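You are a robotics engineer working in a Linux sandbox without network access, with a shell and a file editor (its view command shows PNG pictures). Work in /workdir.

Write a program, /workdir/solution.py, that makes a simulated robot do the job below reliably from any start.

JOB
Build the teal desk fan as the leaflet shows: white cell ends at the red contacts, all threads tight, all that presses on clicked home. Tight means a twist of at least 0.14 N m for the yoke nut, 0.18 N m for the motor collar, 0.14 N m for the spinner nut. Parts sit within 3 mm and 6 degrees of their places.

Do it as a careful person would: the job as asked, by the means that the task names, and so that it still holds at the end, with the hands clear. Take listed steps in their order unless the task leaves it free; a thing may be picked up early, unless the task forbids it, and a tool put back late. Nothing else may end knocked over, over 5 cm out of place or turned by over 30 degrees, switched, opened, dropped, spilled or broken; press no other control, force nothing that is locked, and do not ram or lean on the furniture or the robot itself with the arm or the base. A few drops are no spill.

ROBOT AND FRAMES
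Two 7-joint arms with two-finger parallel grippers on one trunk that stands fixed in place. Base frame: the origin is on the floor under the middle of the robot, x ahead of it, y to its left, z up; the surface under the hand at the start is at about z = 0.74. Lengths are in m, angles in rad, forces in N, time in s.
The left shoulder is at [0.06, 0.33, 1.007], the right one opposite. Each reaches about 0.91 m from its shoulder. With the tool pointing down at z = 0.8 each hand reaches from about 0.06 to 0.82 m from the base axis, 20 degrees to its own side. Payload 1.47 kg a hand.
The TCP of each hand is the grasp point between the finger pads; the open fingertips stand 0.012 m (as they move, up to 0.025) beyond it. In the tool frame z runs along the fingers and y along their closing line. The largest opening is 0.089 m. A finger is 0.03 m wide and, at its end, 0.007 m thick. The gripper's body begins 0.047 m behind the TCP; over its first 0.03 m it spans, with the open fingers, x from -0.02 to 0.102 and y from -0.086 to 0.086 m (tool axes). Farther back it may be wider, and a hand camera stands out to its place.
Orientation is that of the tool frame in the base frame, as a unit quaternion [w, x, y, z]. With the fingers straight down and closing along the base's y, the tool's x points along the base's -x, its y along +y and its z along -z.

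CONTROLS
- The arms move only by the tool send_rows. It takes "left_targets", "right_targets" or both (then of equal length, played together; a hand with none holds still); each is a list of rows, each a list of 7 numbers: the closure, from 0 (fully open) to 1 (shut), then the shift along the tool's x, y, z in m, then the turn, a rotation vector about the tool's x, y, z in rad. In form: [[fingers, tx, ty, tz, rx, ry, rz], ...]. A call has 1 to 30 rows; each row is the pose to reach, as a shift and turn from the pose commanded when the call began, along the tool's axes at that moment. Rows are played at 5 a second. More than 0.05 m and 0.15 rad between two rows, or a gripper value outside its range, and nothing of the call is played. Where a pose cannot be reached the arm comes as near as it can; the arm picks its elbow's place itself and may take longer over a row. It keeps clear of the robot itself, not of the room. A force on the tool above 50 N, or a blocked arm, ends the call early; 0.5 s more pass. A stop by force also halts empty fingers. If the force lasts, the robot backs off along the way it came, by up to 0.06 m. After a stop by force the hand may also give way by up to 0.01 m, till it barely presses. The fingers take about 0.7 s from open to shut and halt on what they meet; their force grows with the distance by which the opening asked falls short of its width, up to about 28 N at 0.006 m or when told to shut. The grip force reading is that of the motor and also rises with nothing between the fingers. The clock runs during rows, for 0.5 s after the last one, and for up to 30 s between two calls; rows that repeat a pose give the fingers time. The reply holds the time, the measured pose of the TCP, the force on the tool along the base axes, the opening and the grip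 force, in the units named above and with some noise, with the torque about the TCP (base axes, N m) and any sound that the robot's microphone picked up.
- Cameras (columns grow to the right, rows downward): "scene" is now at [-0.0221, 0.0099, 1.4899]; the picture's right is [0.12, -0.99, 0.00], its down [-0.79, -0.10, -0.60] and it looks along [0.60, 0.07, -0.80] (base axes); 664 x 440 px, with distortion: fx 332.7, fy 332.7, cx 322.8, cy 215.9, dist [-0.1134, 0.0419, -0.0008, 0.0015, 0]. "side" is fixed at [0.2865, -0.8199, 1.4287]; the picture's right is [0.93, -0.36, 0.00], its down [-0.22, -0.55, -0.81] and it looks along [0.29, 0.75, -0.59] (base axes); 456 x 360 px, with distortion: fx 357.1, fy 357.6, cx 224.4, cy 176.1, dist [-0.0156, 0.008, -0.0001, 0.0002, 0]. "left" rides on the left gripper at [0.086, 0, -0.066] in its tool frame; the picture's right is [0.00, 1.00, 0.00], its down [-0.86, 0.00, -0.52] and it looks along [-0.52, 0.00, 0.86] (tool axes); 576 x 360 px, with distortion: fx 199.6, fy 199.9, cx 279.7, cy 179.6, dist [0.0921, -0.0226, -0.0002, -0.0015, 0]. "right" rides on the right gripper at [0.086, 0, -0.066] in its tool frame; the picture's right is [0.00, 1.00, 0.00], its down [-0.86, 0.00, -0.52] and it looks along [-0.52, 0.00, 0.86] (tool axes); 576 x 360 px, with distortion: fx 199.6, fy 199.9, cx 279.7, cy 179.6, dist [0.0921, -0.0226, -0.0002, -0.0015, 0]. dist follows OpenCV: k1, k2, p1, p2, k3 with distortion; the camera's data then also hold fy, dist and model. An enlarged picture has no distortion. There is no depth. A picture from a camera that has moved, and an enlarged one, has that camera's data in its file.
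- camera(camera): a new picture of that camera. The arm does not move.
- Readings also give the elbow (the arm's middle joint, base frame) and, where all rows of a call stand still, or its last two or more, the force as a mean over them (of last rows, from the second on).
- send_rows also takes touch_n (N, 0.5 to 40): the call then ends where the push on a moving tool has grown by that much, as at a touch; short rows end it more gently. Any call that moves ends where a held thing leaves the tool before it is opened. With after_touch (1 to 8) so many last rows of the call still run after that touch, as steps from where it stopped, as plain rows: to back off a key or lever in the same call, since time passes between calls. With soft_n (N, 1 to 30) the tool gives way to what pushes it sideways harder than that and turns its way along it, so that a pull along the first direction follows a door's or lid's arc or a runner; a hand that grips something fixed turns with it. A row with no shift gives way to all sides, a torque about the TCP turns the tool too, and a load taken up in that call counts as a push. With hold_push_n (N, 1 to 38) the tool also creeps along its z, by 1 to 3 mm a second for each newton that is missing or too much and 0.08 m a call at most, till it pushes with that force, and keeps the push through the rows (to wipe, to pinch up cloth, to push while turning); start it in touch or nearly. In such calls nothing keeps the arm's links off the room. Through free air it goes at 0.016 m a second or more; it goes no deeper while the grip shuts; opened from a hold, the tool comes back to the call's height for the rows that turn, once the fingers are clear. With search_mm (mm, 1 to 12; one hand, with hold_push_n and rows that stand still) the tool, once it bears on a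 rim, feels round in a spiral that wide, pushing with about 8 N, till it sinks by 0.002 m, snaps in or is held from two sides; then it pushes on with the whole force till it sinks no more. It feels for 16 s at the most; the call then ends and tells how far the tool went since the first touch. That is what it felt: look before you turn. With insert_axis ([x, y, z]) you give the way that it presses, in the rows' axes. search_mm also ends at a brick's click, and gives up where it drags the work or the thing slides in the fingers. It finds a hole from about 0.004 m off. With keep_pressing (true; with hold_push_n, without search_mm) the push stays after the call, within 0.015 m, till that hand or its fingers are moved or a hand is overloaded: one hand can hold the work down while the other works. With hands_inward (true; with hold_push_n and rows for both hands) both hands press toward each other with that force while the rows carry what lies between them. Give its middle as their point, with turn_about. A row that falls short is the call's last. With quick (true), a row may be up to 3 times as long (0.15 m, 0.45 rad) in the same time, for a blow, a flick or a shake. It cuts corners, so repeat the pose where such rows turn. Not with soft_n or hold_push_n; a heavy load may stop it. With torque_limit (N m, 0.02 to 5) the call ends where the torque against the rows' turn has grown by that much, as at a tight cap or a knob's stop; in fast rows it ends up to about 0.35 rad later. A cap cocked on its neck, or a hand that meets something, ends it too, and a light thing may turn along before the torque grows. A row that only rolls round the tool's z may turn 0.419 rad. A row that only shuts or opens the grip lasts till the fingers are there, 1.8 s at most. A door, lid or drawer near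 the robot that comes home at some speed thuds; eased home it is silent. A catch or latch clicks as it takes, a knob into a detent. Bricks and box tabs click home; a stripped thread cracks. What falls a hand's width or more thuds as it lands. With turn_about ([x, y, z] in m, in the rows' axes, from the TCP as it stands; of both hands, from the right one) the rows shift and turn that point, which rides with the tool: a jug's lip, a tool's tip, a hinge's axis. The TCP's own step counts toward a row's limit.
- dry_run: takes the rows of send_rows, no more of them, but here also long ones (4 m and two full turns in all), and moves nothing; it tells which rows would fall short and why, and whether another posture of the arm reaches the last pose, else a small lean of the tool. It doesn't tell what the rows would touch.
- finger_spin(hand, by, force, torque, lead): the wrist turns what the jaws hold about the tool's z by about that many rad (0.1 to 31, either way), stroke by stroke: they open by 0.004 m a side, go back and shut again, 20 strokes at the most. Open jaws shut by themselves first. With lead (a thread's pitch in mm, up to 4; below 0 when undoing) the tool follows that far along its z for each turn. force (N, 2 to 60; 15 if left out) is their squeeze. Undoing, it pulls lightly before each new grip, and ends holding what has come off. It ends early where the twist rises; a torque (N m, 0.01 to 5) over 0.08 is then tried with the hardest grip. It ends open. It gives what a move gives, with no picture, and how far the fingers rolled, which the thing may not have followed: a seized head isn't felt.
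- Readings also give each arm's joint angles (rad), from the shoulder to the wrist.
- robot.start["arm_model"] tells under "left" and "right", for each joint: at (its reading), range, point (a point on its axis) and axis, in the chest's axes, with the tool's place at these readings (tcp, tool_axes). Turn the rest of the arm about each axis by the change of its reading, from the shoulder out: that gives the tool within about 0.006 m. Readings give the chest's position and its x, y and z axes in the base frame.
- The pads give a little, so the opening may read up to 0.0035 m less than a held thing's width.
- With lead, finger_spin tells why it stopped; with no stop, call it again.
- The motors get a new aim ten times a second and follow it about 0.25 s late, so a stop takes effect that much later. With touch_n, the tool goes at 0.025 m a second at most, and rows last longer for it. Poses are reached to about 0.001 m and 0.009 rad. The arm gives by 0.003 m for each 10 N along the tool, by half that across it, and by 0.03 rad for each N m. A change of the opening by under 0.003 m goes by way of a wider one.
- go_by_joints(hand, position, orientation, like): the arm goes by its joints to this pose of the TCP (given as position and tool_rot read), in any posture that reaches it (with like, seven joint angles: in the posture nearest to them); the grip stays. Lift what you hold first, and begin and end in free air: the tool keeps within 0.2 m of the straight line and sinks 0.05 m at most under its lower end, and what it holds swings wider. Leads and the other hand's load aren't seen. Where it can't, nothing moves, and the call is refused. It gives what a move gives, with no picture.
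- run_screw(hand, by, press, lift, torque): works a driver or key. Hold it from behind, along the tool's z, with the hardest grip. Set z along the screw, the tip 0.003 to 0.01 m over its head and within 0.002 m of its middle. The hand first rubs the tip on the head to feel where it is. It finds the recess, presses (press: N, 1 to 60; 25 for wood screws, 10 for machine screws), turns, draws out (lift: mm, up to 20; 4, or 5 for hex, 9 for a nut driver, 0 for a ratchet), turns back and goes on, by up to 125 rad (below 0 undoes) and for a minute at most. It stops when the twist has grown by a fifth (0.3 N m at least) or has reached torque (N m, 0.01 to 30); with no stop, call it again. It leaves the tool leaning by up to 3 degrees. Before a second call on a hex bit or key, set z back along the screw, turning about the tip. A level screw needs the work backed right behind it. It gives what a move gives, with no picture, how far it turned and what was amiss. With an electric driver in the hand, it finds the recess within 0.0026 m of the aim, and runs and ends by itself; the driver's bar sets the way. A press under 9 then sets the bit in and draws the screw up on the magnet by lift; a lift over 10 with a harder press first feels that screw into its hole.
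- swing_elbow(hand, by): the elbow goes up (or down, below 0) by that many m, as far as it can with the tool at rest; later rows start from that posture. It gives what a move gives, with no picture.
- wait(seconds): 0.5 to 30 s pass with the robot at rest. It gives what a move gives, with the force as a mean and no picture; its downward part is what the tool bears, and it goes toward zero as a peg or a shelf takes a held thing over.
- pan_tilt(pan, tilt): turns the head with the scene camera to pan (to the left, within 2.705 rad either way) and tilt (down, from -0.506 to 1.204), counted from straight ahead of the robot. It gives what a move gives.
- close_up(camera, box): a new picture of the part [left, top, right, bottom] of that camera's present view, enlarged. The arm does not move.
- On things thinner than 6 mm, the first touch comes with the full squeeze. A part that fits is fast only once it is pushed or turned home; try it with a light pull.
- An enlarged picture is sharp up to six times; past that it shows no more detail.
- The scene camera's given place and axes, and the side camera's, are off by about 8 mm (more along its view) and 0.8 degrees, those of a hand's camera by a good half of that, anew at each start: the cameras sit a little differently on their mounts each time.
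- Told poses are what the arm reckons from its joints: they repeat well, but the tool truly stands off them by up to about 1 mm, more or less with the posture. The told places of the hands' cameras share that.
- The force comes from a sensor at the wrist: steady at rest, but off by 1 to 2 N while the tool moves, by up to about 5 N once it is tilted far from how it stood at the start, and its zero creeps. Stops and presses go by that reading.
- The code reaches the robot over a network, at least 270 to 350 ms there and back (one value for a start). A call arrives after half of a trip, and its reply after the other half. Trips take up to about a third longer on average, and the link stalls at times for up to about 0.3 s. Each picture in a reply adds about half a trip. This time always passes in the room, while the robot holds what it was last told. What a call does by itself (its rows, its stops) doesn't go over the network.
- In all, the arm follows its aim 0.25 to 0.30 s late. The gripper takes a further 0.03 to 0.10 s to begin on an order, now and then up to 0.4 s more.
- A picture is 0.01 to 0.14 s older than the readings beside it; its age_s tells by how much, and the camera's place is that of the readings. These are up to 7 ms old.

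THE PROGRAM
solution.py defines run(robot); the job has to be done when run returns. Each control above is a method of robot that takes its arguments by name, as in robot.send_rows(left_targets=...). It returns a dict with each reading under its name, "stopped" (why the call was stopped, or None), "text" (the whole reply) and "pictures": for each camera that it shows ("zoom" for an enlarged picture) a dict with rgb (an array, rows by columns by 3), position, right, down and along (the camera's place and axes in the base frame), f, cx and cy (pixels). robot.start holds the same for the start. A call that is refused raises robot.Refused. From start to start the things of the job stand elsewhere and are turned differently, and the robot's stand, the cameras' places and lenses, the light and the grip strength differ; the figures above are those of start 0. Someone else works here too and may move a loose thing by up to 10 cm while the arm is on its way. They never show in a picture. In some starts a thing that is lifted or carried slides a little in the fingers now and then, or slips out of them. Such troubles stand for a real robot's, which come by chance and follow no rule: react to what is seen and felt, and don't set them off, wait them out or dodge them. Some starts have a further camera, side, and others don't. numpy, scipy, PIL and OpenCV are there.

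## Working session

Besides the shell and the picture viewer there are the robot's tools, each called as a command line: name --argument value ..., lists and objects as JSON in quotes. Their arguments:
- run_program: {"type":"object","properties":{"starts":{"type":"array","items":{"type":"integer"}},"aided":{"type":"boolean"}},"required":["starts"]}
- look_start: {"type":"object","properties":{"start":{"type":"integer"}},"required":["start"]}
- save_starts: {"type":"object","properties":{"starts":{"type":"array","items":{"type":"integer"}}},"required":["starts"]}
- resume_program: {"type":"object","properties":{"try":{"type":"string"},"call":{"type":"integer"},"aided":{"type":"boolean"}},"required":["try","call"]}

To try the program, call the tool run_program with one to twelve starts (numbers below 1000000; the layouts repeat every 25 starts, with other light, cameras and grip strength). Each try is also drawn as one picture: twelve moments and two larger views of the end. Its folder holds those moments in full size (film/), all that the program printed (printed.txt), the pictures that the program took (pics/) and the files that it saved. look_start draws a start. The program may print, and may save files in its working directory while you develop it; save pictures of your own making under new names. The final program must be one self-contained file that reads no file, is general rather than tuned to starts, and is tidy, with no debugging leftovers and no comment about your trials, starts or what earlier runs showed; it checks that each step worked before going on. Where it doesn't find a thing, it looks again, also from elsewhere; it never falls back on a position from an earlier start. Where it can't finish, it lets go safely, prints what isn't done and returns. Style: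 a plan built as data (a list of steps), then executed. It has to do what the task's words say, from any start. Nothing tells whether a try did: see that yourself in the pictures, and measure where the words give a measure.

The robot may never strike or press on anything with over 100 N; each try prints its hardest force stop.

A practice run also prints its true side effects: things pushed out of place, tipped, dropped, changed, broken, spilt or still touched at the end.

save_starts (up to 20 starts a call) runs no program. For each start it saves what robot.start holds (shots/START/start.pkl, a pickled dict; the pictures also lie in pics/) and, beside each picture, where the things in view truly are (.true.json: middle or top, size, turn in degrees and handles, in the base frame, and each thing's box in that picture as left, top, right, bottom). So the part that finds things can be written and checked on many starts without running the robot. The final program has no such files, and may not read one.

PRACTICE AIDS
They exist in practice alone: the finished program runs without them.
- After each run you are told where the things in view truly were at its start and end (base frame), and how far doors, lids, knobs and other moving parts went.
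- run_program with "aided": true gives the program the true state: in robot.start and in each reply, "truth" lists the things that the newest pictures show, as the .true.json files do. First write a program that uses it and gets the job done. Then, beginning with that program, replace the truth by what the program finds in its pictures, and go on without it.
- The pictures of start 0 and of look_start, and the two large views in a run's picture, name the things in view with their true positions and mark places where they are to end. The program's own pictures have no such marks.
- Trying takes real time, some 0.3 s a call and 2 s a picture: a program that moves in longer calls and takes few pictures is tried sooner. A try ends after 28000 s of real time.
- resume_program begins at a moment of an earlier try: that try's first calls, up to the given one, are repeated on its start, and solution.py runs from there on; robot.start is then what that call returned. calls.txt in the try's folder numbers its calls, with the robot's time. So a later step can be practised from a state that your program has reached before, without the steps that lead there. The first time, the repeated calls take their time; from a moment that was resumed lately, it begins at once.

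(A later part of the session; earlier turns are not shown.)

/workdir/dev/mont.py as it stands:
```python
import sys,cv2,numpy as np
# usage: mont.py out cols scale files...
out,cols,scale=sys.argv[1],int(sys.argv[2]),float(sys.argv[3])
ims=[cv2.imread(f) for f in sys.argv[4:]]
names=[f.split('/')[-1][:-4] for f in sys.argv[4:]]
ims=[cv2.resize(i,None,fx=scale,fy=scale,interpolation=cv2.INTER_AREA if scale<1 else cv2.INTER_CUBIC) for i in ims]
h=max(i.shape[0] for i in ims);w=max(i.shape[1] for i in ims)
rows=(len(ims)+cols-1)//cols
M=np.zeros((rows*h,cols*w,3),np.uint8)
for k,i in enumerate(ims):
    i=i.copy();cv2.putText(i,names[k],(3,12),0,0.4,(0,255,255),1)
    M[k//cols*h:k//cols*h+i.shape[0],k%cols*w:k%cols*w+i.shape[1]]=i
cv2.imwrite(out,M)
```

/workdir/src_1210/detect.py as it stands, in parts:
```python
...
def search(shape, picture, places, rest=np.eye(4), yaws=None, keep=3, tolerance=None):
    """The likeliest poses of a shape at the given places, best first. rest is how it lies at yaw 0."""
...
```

```bash
cd /workdir; awk '/=== STEP 11/,/=== STEP 16/' runs/039_start150/log.txt | grep -E "STEP|height|tighten|after|NOT|stroke" | cut -c1-130 | awk '!/stroke/ || NR%6==0' | head -40; ls runs/039_start150/fits | grep -E "^14[0-7]"; grep -A0 "^heard" runs/039_start150/replies.txt | tail -5; d=runs/039_start150/fits; cd dev; python mont.py /workdir/v/a.png 2 1.0 ../$d/143_views_motor_0.jpg ../$d/143_views_motor_1.jpg  ../$d/157_views_motor_0.jpg ../$d/142_changes.jpg
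```

```text
[410 664s] === STEP 11 yoke 
[444 724s] height -0.30 
[448 728s] after yoke [   -0.38    14.3     27.3     -0.      -0.   -3139.39] [] 
[448 728s] === STEP 12 yoke nut 
[469 760s] height 7.86 
[470 764s] stroke 1.70 [-0.99 -0.13  7.36] [-2.4 -0.5  4.1] 0.04 30.00 [] None 
[482 800s] stroke 1.70 [-0.86  0.61  6.05] [-0.3  2.9  2.8] 0.03 28.80 [] None 
[494 834s] stroke 1.70 [-0.64  0.27  3.85] [-1.   0.5  3.8] 0.02 30.00 [] None 
[506 868s] stroke 1.70 [-0.43  0.23  2.65] [-0.2  1.8  2.7] 0.00 29.10 [] None 
[514 891s] tighten 0.21 0.21 0.60 -0.05 29.70 [] stopped in row 7 (right hand): the torque grew by the amount asked; the commanded
[518 896s] after nut [  -0.11   15.07   32.9     0.      0.   2420.8 ] [] 
[518 896s] === STEP 13 drum 
[540 935s] height 0.52 
[544 939s] after drum [   -0.41     0.65    65.8     -0.      -0.   -3131.84] [] 
[544 939s] === STEP 14 clip 
[563 968s] height -0.23 
[567 972s] after clip1 [ -76.6    -0.04  105.5     0.      0.   3139.45] ['snap'] 
[567 972s] === STEP 15 clip 
[586 1002s] height -0.42 
[590 1006s] after clip2 [ 75.98  -0.21 105.5    0.     0.     1.72] ['snap'] 
[590 1006s] === STEP 16 motor 
140.pkl
140_spot_motor.jpg
141.pkl
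141_last look_motor.jpg
142_changes.jpg
143_views.pkl
143_views_motor_0.jpg
143_views_motor_1.jpg
144.pkl
144_on mat_motor.jpg
145.pkl
145_on mat_motor.jpg
146.pkl
146_on mat_motor.jpg
147.pkl
147_on things_motor.jpg
heard: snap
--
heard: snap
--
heard: snap
```

View /workdir/v/a.png

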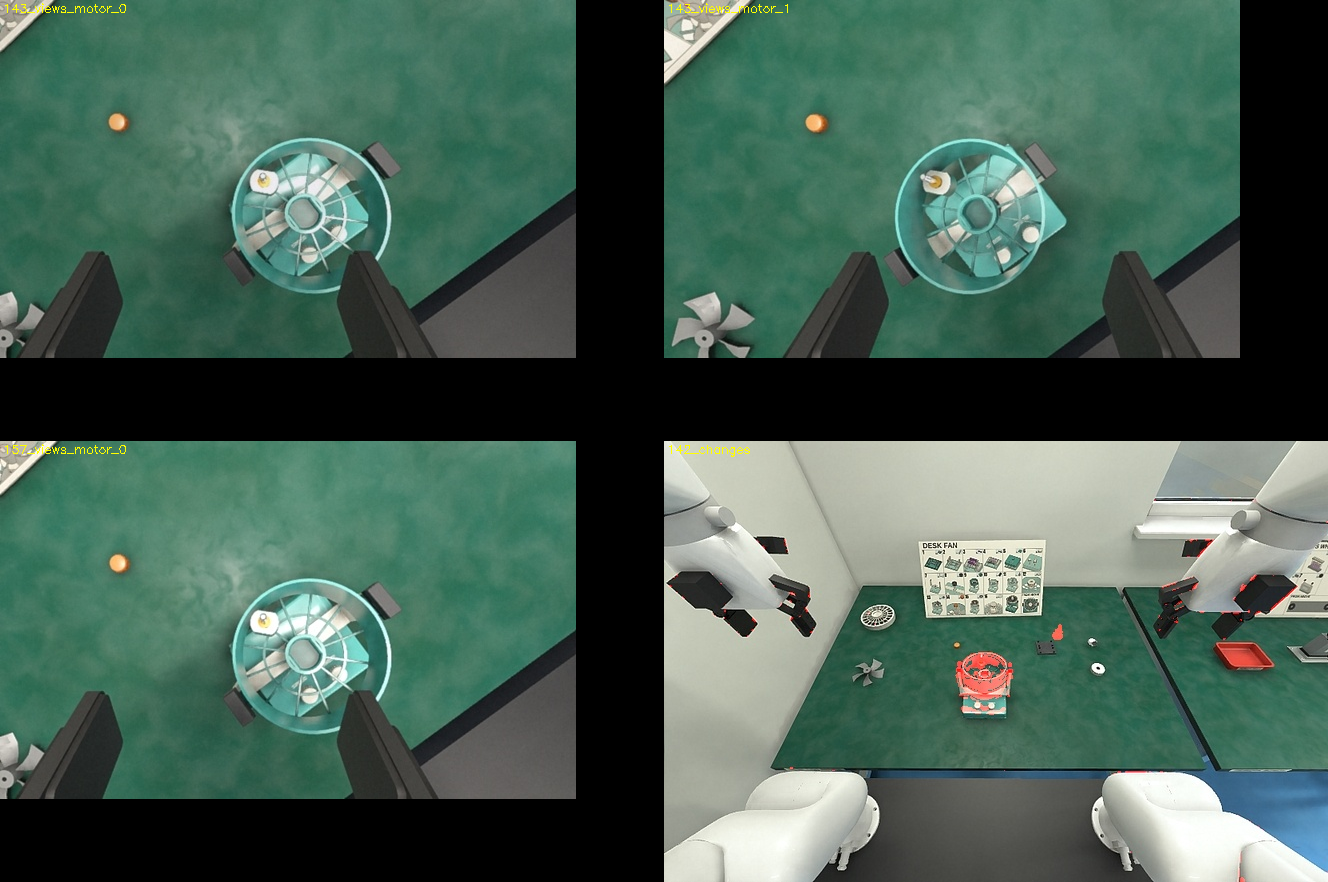

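```bash
cd /workdir; cat src/eyes.py; sed -n 1,96p src/world.py; sed -n 117,153p src/world.py
```

```text
# --------------------------------------------------------------------------
# Looking: the survey of the bench, close looks, and the hand cameras' mounts
# --------------------------------------------------------------------------

LIKELY = 0.55
AGREED = 0.5
CONVINCING = 1.3
MOUNT_SPREAD = (5 * MM, 5 * MM, 8 * MM, 0.012, 0.012, 0.012)


def plausibility(sight):
    """Where it fits about as well either way, a part is taken to stand upright."""
    return sight.score - 0.05 * toppled(sight.pose)


class Cone:
    """What a camera sees within some pixels of its picture; without these, everything."""

    def __init__(self, picture=None, pixels=None):
        self.eye, self.walls = np.zeros(3), np.zeros((0, 3))
        if picture:
            hull = cv2.convexHull(pixels)[:, 0]
            rays = np.c_[(hull - picture.centre) / picture.f, np.ones(len(hull))] @ picture.camera[:3, :3].T
            self.eye, self.walls = picture.camera[:3, 3], np.cross(rays, np.roll(rays, -1, 0))

    def within(self, places, rise=0.0):
        return places[np.all((places + UP * rise - self.eye) @ self.walls.T > 0, 1)]


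class Eyes:
    def __init__(self, robot, world):
        self.robot, self.world = robot, world
        self.scene = Camera(robot, "scene")
        self.survey_view, self.landmarks, self.noted = None, [], None

    def find_bench(self):
        """Finds the leaflet and, by it, the bench."""
        self.robot.pan_tilt(pan=0.0, tilt=0.9)
        picture = self.scene.photo()
        start = search(LEAFLET, picture, grid((0.85, 0, TABLE_Z), 0.25, 0.01), yaws=(-0.05, 0, 0.05), keep=1)[0]
        self.world.leaflet.pose = fit(LEAFLET, [picture], start, on_level(LEAFLET), 0.02).pose
        picture.screen(LEAFLET, self.world.leaflet.pose)
        places = grid(apply(self.world.leaflet.pose, (-0.22, 0, 0)), 0.1, 0.01)
        start = search(BENCH, picture, places, yaws=(-0.02, 0, 0.02), keep=1)[0]
        self.world.bench = fit(BENCH, [picture], start, on_level(BENCH), 0.02).pose

    def check_leaflet(self):
        """Measures the leaflet's place anew, with what has been learnt about the scene camera."""
        leaflet = self.world.leaflet
        picture = self.scene.photo(bounds(LEAFLET, leaflet.pose, 0.03))
        sight = fit(LEAFLET, [picture], leaflet.pose, on_level(LEAFLET), 0.02)
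        sight = fit(LEAFLET, [picture], sight.pose, on_level(LEAFLET), 0.012)
        trace("leaflet", "", sight.agreement, sight.values * 1000, sight, picture, LEAFLET)
        if sight.agreement > AGREED - 0.05:
            leaflet.pose, leaflet.doubt = sight.pose, 3 * MM

    def overview(self):
        """The whole bench as the scene camera shows it."""
        corners = [[(x + i, y + k, z) for i in (0, 0.42) for k in (0, 0.42) for z in (0, 0.03)]
                   for x in (-0.42, -0.02) for y in (-0.6, -0.21, 0.18)]
        tiles = [self.scene.enlarge(apply(self.world.bench, tile)) for tile in corners]
        return Picture(mosaic(tiles), self.scene.correction, self.scene.cast)

    def survey(self):
        """Looks over the whole bench for all parts."""
        picture = self.overview()
        self.survey_view = picture.view()
        for part in self.world.parts.values():
            part.pose = None
        self.sort_out(picture, list(self.world.parts.values()))
        for part in self.world.standing([self.world.leaflet]):
            part.pixel, part.doubt = picture.project(part.middle), 0.012

    def changes(self):
        """Cones round what looks different to the scene camera than at the last call."""
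        picture = self.scene.photo()
        before, self.noted = self.noted, np.sqrt(picture.smooth + 10).astype(np.float16)
        change = np.linalg.norm(np.float32(self.noted - (self.noted if before is None else before)), axis=2)
        changed = cv2.dilate(np.uint8(change > max(0.7, 8 * np.median(change))), np.ones((7, 7)))
        outlines = cv2.findContours(changed, cv2.RETR_EXTERNAL, cv2.CHAIN_APPROX_SIMPLE)[0]
        trace("CHANGES", float(np.median(change)) * 10, [(*cv2.boundingRect(o), cv2.contourArea(o)) for o in outlines], picture, change)
        return tuple(Cone(picture, outline) for outline in outlines if cv2.contourArea(outline) > 80)

    def candidates(self, part, picture, places):
        """What could be a lost part that lies any way on the mat, best first."""
        view = picture.view()
        for other in self.world.standing():
            view.screen(other.shape, other.pose)
        sights = [sight for rest in rests(part.shape) for sight in sightings(part.shape, view, places, rest, 3)]
        return sorted(sights, key=lambda sight: -plausibility(sight))

    def on_mat(self, part, pictures, centre, radius, cone):
        """Looks in two pictures for a lost part on the mat; tells whether both show it in the same place."""
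        places = cone.within(grid((*centre[:2], TABLE_Z), radius, 1.5 * coarseness(part.shape)), part.shape.middle[2])
        for sight in self.candidates(part, pictures[0], places)[:3] if len(places) else ():
            trace("on mat", part.name, sight.score, sight.agreement, apply(sight.pose, part.shape.middle), tilt_of(sight.pose), sight, pictures[0], part.shape)
            if sight.score > LIKELY + 0.05 and sight.agreement > AGREED - 0.05 and not part.ruled_out(sight.pose):
                part.pose, part.doubt, part.unsure = sight.pose, 2 * MM, True
                other = self.spot(part, pictures[1], 6 * MM)
                if other.score > LIKELY + 0.05 and norm(apply(other.pose, part.shape.middle) - part.middle) < 2.5 * MM:
                    return True
                part.pose = None
        return False

    def on_things(self, part, pictures, centre, radius, cone):
        """Looks in two pictures for a lost part that rests on other things; tells whether they show it."""
        shape, views = part.shape, [picture.view(cluttered=True) for picture in pictures]
        for other, view in itertools.product(self.world.standing(), views):
            view.screen(other.shape, other.pose)
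        tolerance = max(shape.radius / 8, 2 * MM)
        places = cone.within(self.world.nooks(shape, grid((*centre[:2], TABLE_Z), radius, 1.5 * tolerance), 1.5 * tolerance))

        def possible(T):
            return not part.ruled_out(T) and self.world.possible(shape, T)

        for sight in search_freely(shape, views, places, tolerance, possible)[:1]:
            trace("on things", part.name, sight.score, sight.agreement, sight.share, apply(sight.pose, shape.middle), tilt_of(sight.pose), sight, views[0], shape)
            if sight.score + sight.agreement > CONVINCING - 0.05 * part.searches:
                part.pose, part.doubt, part.aslant, part.fallen = sight.pose, MM, True, True
        return part.pose is not None

    def sort_out(self, picture, wanted):
        """Gives the wanted parts the likeliest of what the picture shows, the large ones first."""
        picture.screen(LEAFLET, self.world.leaflet.pose)
        large = [part for part in wanted if part.shape.radius > 0.05 or part.shape in (CELL, RACK)]
        for group in [[part] for part in large] + [[part for part in wanted if part not in large]]:
            seen = {shape: sightings(shape, picture, self.world.places(1.5 * coarseness(shape)), keep=2 + 4 * (len(group) > 1))
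                    for shape in {part.shape for part in group}}
            while group:
                rated = [(score(part.shape, picture, sight), part, sight) for part in group for sight in seen[part.shape]]
                value, part, sight = max(rated, key=lambda item: item[0], default=(0, None, None))
                if value < (0.42 if part and part.shape in (CELL, RACK) else LIKELY):
                    break
                part.pose = sight.pose
                picture.screen(part.shape, part.pose)
                group = [other for other in group if other is not part]
                trace("seen", part.name, value, sight, picture, part.shape)
        for part in wanted:
            if part.shape is CELL and part.pose is not None and self.world.on_rack(part.pose):
                ray = picture.camera[:3, 3] - part.middle
                part.pose, part.aslant = shifted(part.pose, ray * RACK_FLOOR / ray[2]), True

    def settle(self, part, T, doubt=0.0):
        """Notes a well measured pose, and corrects by it what only the scene camera has seen."""
        moved = part.pose is None or norm(T[:2, 3] - part.pose[:2, 3]) > 2 * part.doubt + 5 * MM
        part.pose, part.doubt = T, doubt
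        pixel, part.pixel = part.pixel, None
        if pixel is None or moved:
            return
        self.landmarks.append((pixel, part.middle))
        pixels, points = (np.array(x) for x in zip(*self.landmarks))
        view = self.survey_view

        def misses(x):
            seen = view.pixels(apply(inv(view.told @ nudge(x)), points))
            return np.r_[(seen - pixels).ravel() / 1.5, x / (0.008, 0.008, 0.012, 0.014, 0.014, 0.014)]

        self.scene.correction = nudge(least_squares(misses, np.zeros(6), loss="soft_l1", x_scale=0.01).x)
        view.camera = view.told @ self.scene.correction
        for other in self.world.standing():
            if other.pixel is not None:
                ray = view.camera[:3, :3] @ np.r_[(other.pixel - view.centre) / view.f, 1]
                middle = view.camera[:3, 3] + ray * (other.middle[2] - view.camera[2, 3]) / ray[2]
                other.pose = shifted(other.pose, middle - other.middle)
                other.doubt = min(other.doubt, 2 * MM + 0.02 * np.linalg.norm(points - middle, axis=1).min())

    def among_others(self, part, picture):
        """The picture, with the well known things near a part noted in it."""
        view = picture.view(cluttered=part.aslant)
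        for other in self.world.standing([part]):
            if other.doubt < 5 * MM and other.shape is not RACK and norm(other.middle - part.middle) < 0.25:
                view.screen(other.shape, other.pose)
        return view

    def spot(self, part, picture, radius, any_way=False):
        """Finds a loose part within radius of where it is thought to lie."""
        def rating(sight):
            return plausibility(sight) + 0.2 * sight.agreement + 0.06 * sight.pose[:3, 2] @ part.pose[:3, 2]

        view, shape = self.among_others(part, picture), part.shape
        centre = np.r_[part.middle[:2], TABLE_Z]
        places = grid(centre, radius, 1.5 * coarseness(shape))
        ways = [shifted(part.pose, -centre)] + rests(shape) * any_way
        poses = [T for rest in ways for T in search(shape, view, places, rest, keep=2 + 2 * (radius > 0.04))]
        sight = max((polish(shape, view, T) for T in poses), key=rating)
        if (180, 0) in TOPPLED.get(shape, ()) and (any_way or toppled(sight.pose)):
            other = polish(shape, view, end_for_end(shape, sight.pose, view.camera[:3, 3]))
            sight = max(sight, other, key=lambda end: rating(end) + hollowness(shape, view, end.pose))
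        trace("spot", part.name, sight.score, sight, view, shape)
        return sight

    def locate(self, part, picture, start=None):
        """Fits a fitted part's place on its level, where the other parts of the fan may hide it."""
        view, shape, start = picture.view(), part.shape, part.pose if start is None else start
        for other in self.world.fan():
            if other is not part:
                view.screen(other.shape, other.pose)
        sight = fit_widely(shape, view, start, on_level(shape, 2 * MM, 0.025))
        if sight.agreement < AGREED:
            wider = fit_widely(shape, view, start, on_level(shape, 4 * MM, 0.07))
            sight = max(sight, fit_widely(shape, view, wider.pose, on_level(shape, MM, 0.01)), key=lambda one: one.agreement)
        if sight.doubt[5] > 0.008:
            sight.pose[:3, :3] = start[:3, :3]
        trace("locate", part.name, sight.agreement, sight.share, twist(inv(part.pose) @ sight.pose) * 1000, sight.doubt[5] * 1000, sight, view, shape)
        return sight

    def find_fan(self):
        """Finds the fan with the scene camera."""
        shell = self.world.parts["shell"]
        part = shell if shell.fitted else self.world.parts["base"]
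        picture, centre = self.overview(), np.r_[part.middle[:2], TABLE_Z]
        for other in self.world.loose():
            picture.screen(other.shape, other.pose)
        places = grid(centre, 0.12, 1.5 * coarseness(part.shape))
        poses = search(part.shape, picture, places, shifted(part.pose, -centre), np.linspace(-0.6, 0.6, 9), 4)
        sight = max((polish(part.shape, picture, T) for T in poses), key=lambda result: result.score)
        trace("fan", part.name, sight.score, twist(inv(part.pose) @ sight.pose) * 1000, sight, picture, part.shape)
        if sight.score > 0.4:
            self.world.move_fan(part, sight.pose)

    def triangulate(self, part, pictures):
        """Fits the height and slant of a part, too, from pictures taken at different places."""
        views, shape = [self.among_others(part, picture) for picture in pictures], part.shape
        frame = part.pose @ pose(shape.middle)
        ray = views[0].camera[:3, 3] - part.middle
        starts = [shifted(frame @ pose(rotvec=(0, pitch, 0)) @ pose(-shape.middle), ray / ray[2] * rise)
                  for pitch in (-0.2, 0, 0.2) for rise in (-6 * MM, 0, 6 * MM)]
        sight = max((fit_freely(shape, views, T, 3 * MM) for T in starts), key=lambda result: result.agreement)
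        trace("triangulate", part.name, sight.agreement, sight.pose[:3, 3] * 1000, tilt_of(sight.pose), sight, views[0], shape)
        return sight

    def glance(self, picture, parts, radius=0.0):
        """Improves the places of those of the parts that a picture shows well."""
        for part in parts:
            in_view = picture.shows(picture.project(bounds(part.shape, part.pose))).all()
            if in_view and picture.grain(part.middle) < 1.3 * MM:
                sight = self.spot(part, picture, max(radius, 1.5 * part.doubt + 4 * MM))
                if sight.score > 0.7 and sight.share > 0.8:
                    self.settle(part, sight.pose, 1.5 * MM)

    def gauge(self, part, picture):
        """Where a part seems to be, at whatever height, to a camera whose mount is not yet known."""
        sight = self.spot(part, picture, 0.04)
        for rises in (range(-20, 21, 4), (-2, 0, 2)):
            ray = picture.camera[:3, 3] - apply(sight.pose, part.shape.middle)
            poses = (shifted(sight.pose, ray / ray[2] * rise * MM) for rise in rises)
            sight = max((polish(part.shape, picture, T) for T in poses), key=lambda result: result.score)
        trace("gauge", part.name, sight.score, sight.agreement, sight.pose[:3, 3] * 1000)
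        return sight

    def calibrate(self, arm, part, pictures):
        """Works out how a hand's camera sits from pictures of one part taken from several sides."""
        sights = [self.gauge(part, picture) for picture in pictures]
        views = [(picture, sight) for picture, sight in zip(pictures, sights) if sight.score > LIKELY]
        if len(views) < 3:
            part.lose()
            raise Trouble(f"the {arm.side} hand's camera does not show the {part.name}")
        start = raised(views[0][1].pose, TABLE_Z - views[0][1].pose[2, 3])
        marks = bounds(part.shape, np.eye(4))
        spread = np.array([*on_level(part.shape), *MOUNT_SPREAD])

        def placing(x):
            return [inv(picture.told @ nudge(x[6:])) @ start @ nudge(x[:6]) for picture, _ in views]

        def misses(x):
            return np.concatenate([x] + [(picture.pixels(apply(place, marks)) - picture.project(apply(sight.pose, marks))).ravel() / 3
                                         for (picture, sight), place in zip(views, placing(x * spread))])

        rough = least_squares(misses, np.zeros(12), loss="soft_l1").x * spread
        pictures = [picture for picture, _ in views]
        sight_line = np.mean([apply(place, part.shape.middle) for place in placing(rough)], 0)
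        guesses = [rough + np.r_[np.zeros(6), sight_line / norm(sight_line) * depth * MM, 0, 0, 0] for depth in range(-4, 5, 2)]
        for _ in range(2):
            results = [(adjust(part.shape, pictures, lambda x: placing(guess + x), spread, 2.5 * MM), guess) for guess in guesses]
            result, guess = max(results, key=lambda item: item[0].agreement)
            agreement, values = result.agreement, guess + result.values
            guesses = [values]
        trace("calibrate", arm.side, agreement, values[6:] * 1000)
        if agreement < AGREED + 0.05:
            part.lose()
            raise Trouble(f"the pictures of the {part.name} do not agree with each other")
        arm.camera.correction, arm.calibrated = nudge(values[6:]), True
        self.settle(part, start @ nudge(values[:6]))


# --------------------------------------------------------------------------
# What is where, and how much room the hands have
# --------------------------------------------------------------------------

STOCK = dict(base=BASE, shell=SHELL, drum=DRUM, grille=GRILLE, yoke=YOKE, impeller=IMPELLER,
             cell1=CELL, cell2=CELL, rack=RACK, board=BOARD, collar=COLLAR, motor=MOTOR, spinner=SPINNER,
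             nut=NUT, knob1=KNOB, knob2=KNOB, cap=CAP, weight1=WEIGHT, weight2=WEIGHT, clip1=CLIP, clip2=CLIP)
FAR = 0.04


@dataclass(eq=False)
class Part:
    """A thing on the bench. It is aslant if it does not lie on the mat, and unsure if it may lie any way up.

    pixel is where the survey saw it; cones hold what had changed on the bench when it went missing;
    mistaken are places at which it has seemed to lie since then.
    """
    name: str
    shape: Shape
    pose: np.ndarray = None
    doubt: float = 0.0
    fitted: bool = False
    pixel: np.ndarray = None
    last_seen: np.ndarray = None
    aslant: bool = False
    fallen: bool = False
    unsure: bool = False
    searches: int = 0
    cones: tuple = ()
    mistaken: tuple = ()

    def lose(self, near=None):
        self.last_seen = self.middle if near is None else near
        self.pose = self.pixel = None
        self.fitted = self.aslant = self.fallen = self.unsure = False
        self.searches = 0

    def dismiss(self):
        """Drops a sighting that has not held up."""
        self.mistaken += (self.middle,)
        self.lose()

    def ruled_out(self, T):
        """The first search after a mistake passes over the places of mistakes."""
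        return not self.searches and any(norm(apply(T, self.shape.middle) - place) < 8 * MM for place in self.mistaken)

    @property
    def middle(self):
        return apply(self.pose, self.shape.middle)


def bounds(shape, T, margin=0.0):
    """The corners of a box round a shape."""
    low, high = shape.corners.min(0) - margin, shape.corners.max(0) + margin
    return apply(T, list(itertools.product(*zip(low, high))))


class World:
    def __init__(self):
        self.parts = {name: Part(name, shape) for name, shape in STOCK.items()}
        self.leaflet = Part("leaflet", LEAFLET, doubt=0.015)
        self.bench, self.taken = None, []

    def standing(self, but=()):
        """Everything whose place is known."""
        return [part for part in (self.leaflet, *self.parts.values()) if part.pose is not None and part not in but]

    def loose(self):
        return [part for part in self.standing() if not part.fitted and part.shape not in (LEAFLET, RACK)]

    def seen_from_afar(self):
        return [part for part in self.standing() if part.pixel is not None]

    def fan(self):
        return [part for part in self.standing() if part.fitted]

    def move_fan(self, part, T):
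        """Notes that the fan stands so that this part of it is at T."""
        change = T @ inv(part.pose)
        for other in self.fan():
            other.pose = change @ other.pose

    def on_rack(self, T):
        """Whether a cell at T overlaps the rack."""
        rack = self.parts["rack"].pose
        axis = apply(T, [(x * MM, 0, 0) for x in (-22, 0, 22)])
        return rack is not None and np.all(np.abs(apply(inv(rack), axis)[:, :2]) < RACK.corners.max(0)[:2], 1).any()

    def kit(self, part):
        """A part, and what may be as close to the fingers as it is: for a cell, the rack and what lies in that."""
        if part.shape is not CELL:
            return {part}
        return {part, self.parts["rack"], *(other for other in self.loose() if other.shape is CELL and other.aslant)}

    def gaps(self, T, boxes, but=(), mirrored=False):
        """How far boxes (in the frame T) are from each thing that is near."""
        back, near = inv(T), {}
        parts = self.standing(but)
        fold = (lambda points: np.c_[points[:, 0], np.abs(points[:, 1]), points[:, 2]]) if mirrored else np.asarray
        rough = box_distance(boxes, fold(apply(back, [part.middle for part in parts])))
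        for part, distance in zip(parts, rough):
            if distance < part.shape.radius + FAR:
                near[part] = box_distance(boxes, fold(apply(back @ part.pose, part.shape.cloud))).min() - part.doubt
        return near

    def room(self, arm, T, gap, but=(), load=None, joints=None):
        """The room round a hand at T, with its arm and what it carries, by thing; None stands for the furniture."""
        near = self.gaps(T, hand_boxes(round(gap, 3)), but, mirrored=True)
        joints = arm.solve(T) if joints is None else joints
        if joints is None:
            return {None: -1.0}
        _, elbow, wrist = arm.links(joints)
        limb, outline = np.linspace(elbow, wrist, 6), hand_corners(T, gap)
        walls = [(BENCH.corners.max(0)[:2] - apply(inv(self.bench), points)[:, :2]).min() - thick
                 for points, thick in ((outline, 0.0), (limb, 0.065))]
        near[None] = min(*walls, limb[:, 2].min() - TABLE_Z - 0.07, outline[:, 2].min() - TABLE_Z + 2 * MM)
        for part in self.standing(but):
            if np.linalg.norm(limb - part.middle, axis=1).min() < part.shape.radius + 0.1:
                cloud = apply(part.pose, part.shape.cloud[::3])
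                near[part] = min(near.get(part, FAR), np.linalg.norm(cloud - limb[:, None], axis=2).min() - 0.065)
        if load is not None:
            shape, hold = load
            box = np.array([[shape.corners.min(0), shape.corners.max(0)]])
            for part, distance in self.gaps(T @ hold, box, but).items():
                near[part] = min(near.get(part, FAR), distance)
            near[None] = min(near[None], bounds(shape, T @ hold)[:, 2].min() - TABLE_Z)
        return near

    def least_room(self, *arguments, **options):
        return min(FAR, *self.room(*arguments, **options).values())
```

```bash
cd /workdir; python - <<'E'
import glob,re,collections,numpy as np
H=collections.defaultdict(list)
for f in sorted(glob.glob('/workdir/runs/03[34679]_start*/log.txt')):
    step=None;last=None;tot=0;hs=None
    for l in open(f):
        m=re.search(r'=== STEP \d+ (.*)',l)
        if m: step=m.group(1).strip(); last=None; tot=0
        elif '] stroke' in l:
            w=l.replace('[',' ').replace(']',' ').split(); tot+=float(w[3]); hs=float(w[6])
        elif '] tighten' in l: w=l.split(); last=(float(w[6]),float(w[4]),float(w[5])); tot+=float(w[4])
        elif '] after ' in l and last: H[step].append((last[0],last[1],last[2],round(tot,1),hs,f.split('/')[-2].replace('_start',':')))
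for s,v in H.items():
    v.sort(); print(s,len(v),'twist',np.percentile([x[0] for x in v],[10,25,50,75,90]),'total',np.percentile([x[3] for x in v],[0,10,50,90,100]),'h',np.percentile([x[4] for x in v],[0,10,50,90,100])); print('  ',v[:7])
E
awk '/=== STEP 12/,/=== STEP 13/' runs/039_start150/log.txt | grep -E "stroke|tighten" | tail -4 | cut -c1-130; awk '/^\[51[2-5]\]/{p=1} /^\[516\]/{p=0} p' runs/039_start150/replies.txt | grep -E "^\[|stopped|right_wrist|right_position|right_finger" | cut -c1-260
```

```text
yoke nut 58 twist [-0.2    -0.18   -0.14   -0.0725 -0.04  ] total [37.4 37.4 37.5 37.6 38. ] h [-3.27  -1.472  0.58   1.827  2.16 ]
   [(-0.21, 0.25, 1.7, 37.4, 1.43, '037:135'), (-0.21, 0.28, 0.3, 37.5, 2.16, '039:145'), (-0.21, 0.36, 1.0, 37.6, -2.47, '039:148'), (-0.21, 0.63, 0.7, 37.8, 0.08, '033:108'), (-0.2, 0.32, 0.7, 37.5, 0.7, '033:104'), (-0.2, 0.36, 1.2, 37.6, 0.94, '033:100'), (-0.2, 0.38, 0.7, 37.6, 0.88, '037:141')]
motor collar 55 twist [0.014 0.03  0.05  0.07  0.08 ] total [19.  19.1 19.1 19.1 19.2] h [-4.59   0.742  1.35   2.176  3.09 ]
   [(-0.01, 0.72, 1.0, 19.1, 1.73, '039:151'), (0.0, 0.73, 1.0, 19.1, 1.36, '036:132'), (0.0, 0.74, 0.9, 19.1, 1.69, '037:140'), (0.0, 0.74, 1.4, 19.1, 1.29, '036:131'), (0.01, 0.67, 0.8, 19.0, 1.4, '033:108'), (0.01, 0.7, 0.7, 19.1, 1.24, '034:120'), (0.02, 0.71, 1.3, 19.1, 2.18, '033:104')]
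spinner nut 55 twist [-0.04  -0.025  0.01   0.03   0.05 ] total [37.8 37.8 37.9 38.1 38.4] h [-2.73  -1.346 -0.46   0.518  2.31 ]
   [(-0.06, 0.01, 0.5, 38.0, -1.78, '039:154'), (-0.05, 0.0, 1.1, 38.0, -1.08, '036:129'), (-0.04, 0.0, 0.9, 38.0, 0.65, '036:125'), (-0.04, 0.01, 0.7, 38.0, -0.17, '037:141'), (-0.04, 0.02, 0.9, 38.1, 0.15, '033:100'), (-0.04, 0.03, 0.9, 38.1, -0.4, '034:116'), (-0.04, 0.12, 0.5, 38.2, 0.23, '037:143')]
[508 874s] stroke 1.70 [-0.56  0.41  2.25] [-0.2  2.2  2.1] 0.04 30.00 [] None 
[510 879s] stroke 1.70 [-0.49  0.29  1.75] [-0.7  1.   2.8] 0.04 30.00 [] None 
[512 885s] stroke 1.50 [-0.64  0.28  1.96] [-0.9  0.1  3.2] 0.04 29.70 [] None 
[514 891s] tighten 0.21 0.21 0.60 -0.05 29.70 [] stopped in row 7 (right hand): the torque grew by the amount asked; the commanded
[512] send_rows {'torque_limit': 0.09} [(4, [1.0, -0.0, 0.0, 0.0, 0.0, 0.0, 1.4991])]
right_position: [0.4192, 0.0062, 0.812]
right_wrist_force: [-0.9, 0.1, 3.2]
right_wrist_torque: [-0.03, -0.05, 0.05]
right_finger_gap: 0.0297
[513] send_rows {} [(9, [1.0, -0.0, 0.0, 0.0001, -0.0, -0.0, -1.4991])]
right_position: [0.4196, 0.0058, 0.8116]
right_wrist_force: [2.1, 0.0, 2.6]
right_wrist_torque: [-0.08, -0.02, 0.08]
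right_finger_gap: 0.0297
[514] send_rows {'torque_limit': np.float64(0.135)} [(24, [1.0, 0.0, 0.0, 0.0015, -0.0, 0.0, 0.84])]
right_position: [0.4194, 0.0059, 0.8115]
right_wrist_force: [1.1, 0.3, 1.3]
right_wrist_torque: [-0.01, -0.06, -0.04]
right_finger_gap: 0.0297
stopped in row 7 (right hand): the torque grew by the amount asked; the commanded pose is now the measured one
[515] send_rows {} [(1, [1.0, 0.0, -0.0, -0.0016, 0.0, 0.0, 0.0])]
right_position: [0.4193, 0.0059, 0.8115]
right_wrist_force: [1.0, 0.8, -1.7]
right_wrist_torque: [0.03, -0.05, -0.04]
right_finger_gap: 0.0297
```

```bash
cd /workdir; awk '/=== STEP 14/,/=== STEP 17/' runs/039_start145/log.txt | grep -vE "SWUNG \[|REFUSED|press|CHANGES|candidates|leaflet" | tail -n +57 | grep -E "TROUBLE|STEP|\[0\.5 +0\.1|\[0\.49 |triang|VIEWS clip2 \[0.[45]|shut|last look|on things" | cut -c1-130 | uniq -f2 | head -50; d=/workdir/runs/039_start145/fits; cd dev; python mont.py /workdir/v/a.png 2 0.8 $d/144_views_clip2_0.jpg $d/144_views_clip2_1.jpg $d/146_spot_clip2.jpg $d/152_triangulate_clip2.jpg
```

```text
[586 1057s] on things clip2 0.68 0.50 0.97 [0.84 0.35 0.76] 2.93 #171
[626 1130s] on things clip2 0.56 0.46 0.92 [0.83 0.36 0.76] 1.68 #200
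[666 1206s] on things clip2 0.70 0.58 1.00 [0.83 0.34 0.76] 1.81 #230
[701 1272s] on things clip2 0.58 0.34 1.00 [ 0.78 -0.09  0.76] 1.64 #251
[710 1291s] VIEWS clip2 [0.5  0.11 0.74] 0.12 #258
[710 1291s] on mat clip2 0.90 0.79 [0.5  0.11 0.75] 0.00 #259
[710 1291s] on mat clip2 0.90 0.78 [0.5  0.11 0.75] 3.14 #260
[710 1291s] on mat clip2 0.80 0.60 [0.5  0.11 0.75] 1.57 #261
[710 1291s] on things clip2 0.69 0.51 1.00 [0.42 0.01 0.8 ] 1.23 #262
[714 1325s] VIEWS clip2 [0.41 0.08 0.74] 0.12 #263
[714 1325s] on mat clip2 0.43 0.64 [0.5  0.11 0.75] 3.14 #265
[714 1325s] on mat clip2 0.42 0.52 [0.5  0.11 0.75] 1.57 #266
[714 1325s] on things clip2 0.66 1.00 0.21 [0.41 0.   0.76] 1.17 #267
[716 1358s] TROUBLE the clip2 cannot be reached  
[746 1424s] on things clip2 0.64 0.61 0.76 [ 0.81 -0.27  0.76] 0.87 #300
[751 1446s] on things clip2 0.69 0.51 1.00 [0.83 0.34 0.77] 1.50 #305
[765 1478s] on things clip2 0.80 0.65 1.00 [0.83 0.44 0.77] 1.78 #316
[771 1494s] triangulate clip2 0.40 [827.07 449.47 772.15] 1.78 #318
[772 1496s] TROUBLE the clip2 does not lie as it seemed to  
[784 1512s] on things clip2 0.69 0.61 0.97 [0.82 0.43 0.77] 0.28 #325
[788 1521s] on things clip2 0.66 0.45 0.89 [0.83 0.34 0.76] 1.67 #330
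[811 1565s] last look clip1 0.78 1.00 [-0.14  0.24  0.    0.    0.   -6.93] #348
[813 1568s] shut clip1 12.90 12.80 [ 0.5 -0.2 -0.5] None 
[825 1587s] last look clip1 0.85 1.00 [-0.49  0.07  0.    0.    0.   -2.07] #351
[827 1591s] shut clip1 30.80 31.00 [ 0.6  0.1 -0.2] None 
[830 1597s] TROUBLE the clip1 has slipped out of the fingers  
[843 1615s] on mat clip1 0.67 0.66 [0.49 0.07 0.75] 0.00 #354
[843 1615s] on things clip1 0.77 0.77 0.83 [0.49 0.07 0.75] 0.06 #359
[848 1633s] triangulate clip1 0.69 [493.28  70.06 739.44] 0.04 #360
[851 1639s] last look clip1 0.65 1.00 [ 0.09 -0.2   0.    0.    0.    9.73] #361
[853 1642s] shut clip1 12.90 12.80 [1.  0.3 0.2] None 
[876 1677s] last look clip1 0.79 1.00 [-0.24 -0.38  0.    0.    0.    2.85] #365
[878 1681s] shut clip1 30.80 31.00 [ 0.8  0.3 -0.3] None 
[893 1701s] === STEP 15 clip 
[896 1705s] TROUBLE the clip2 cannot be reached  
```

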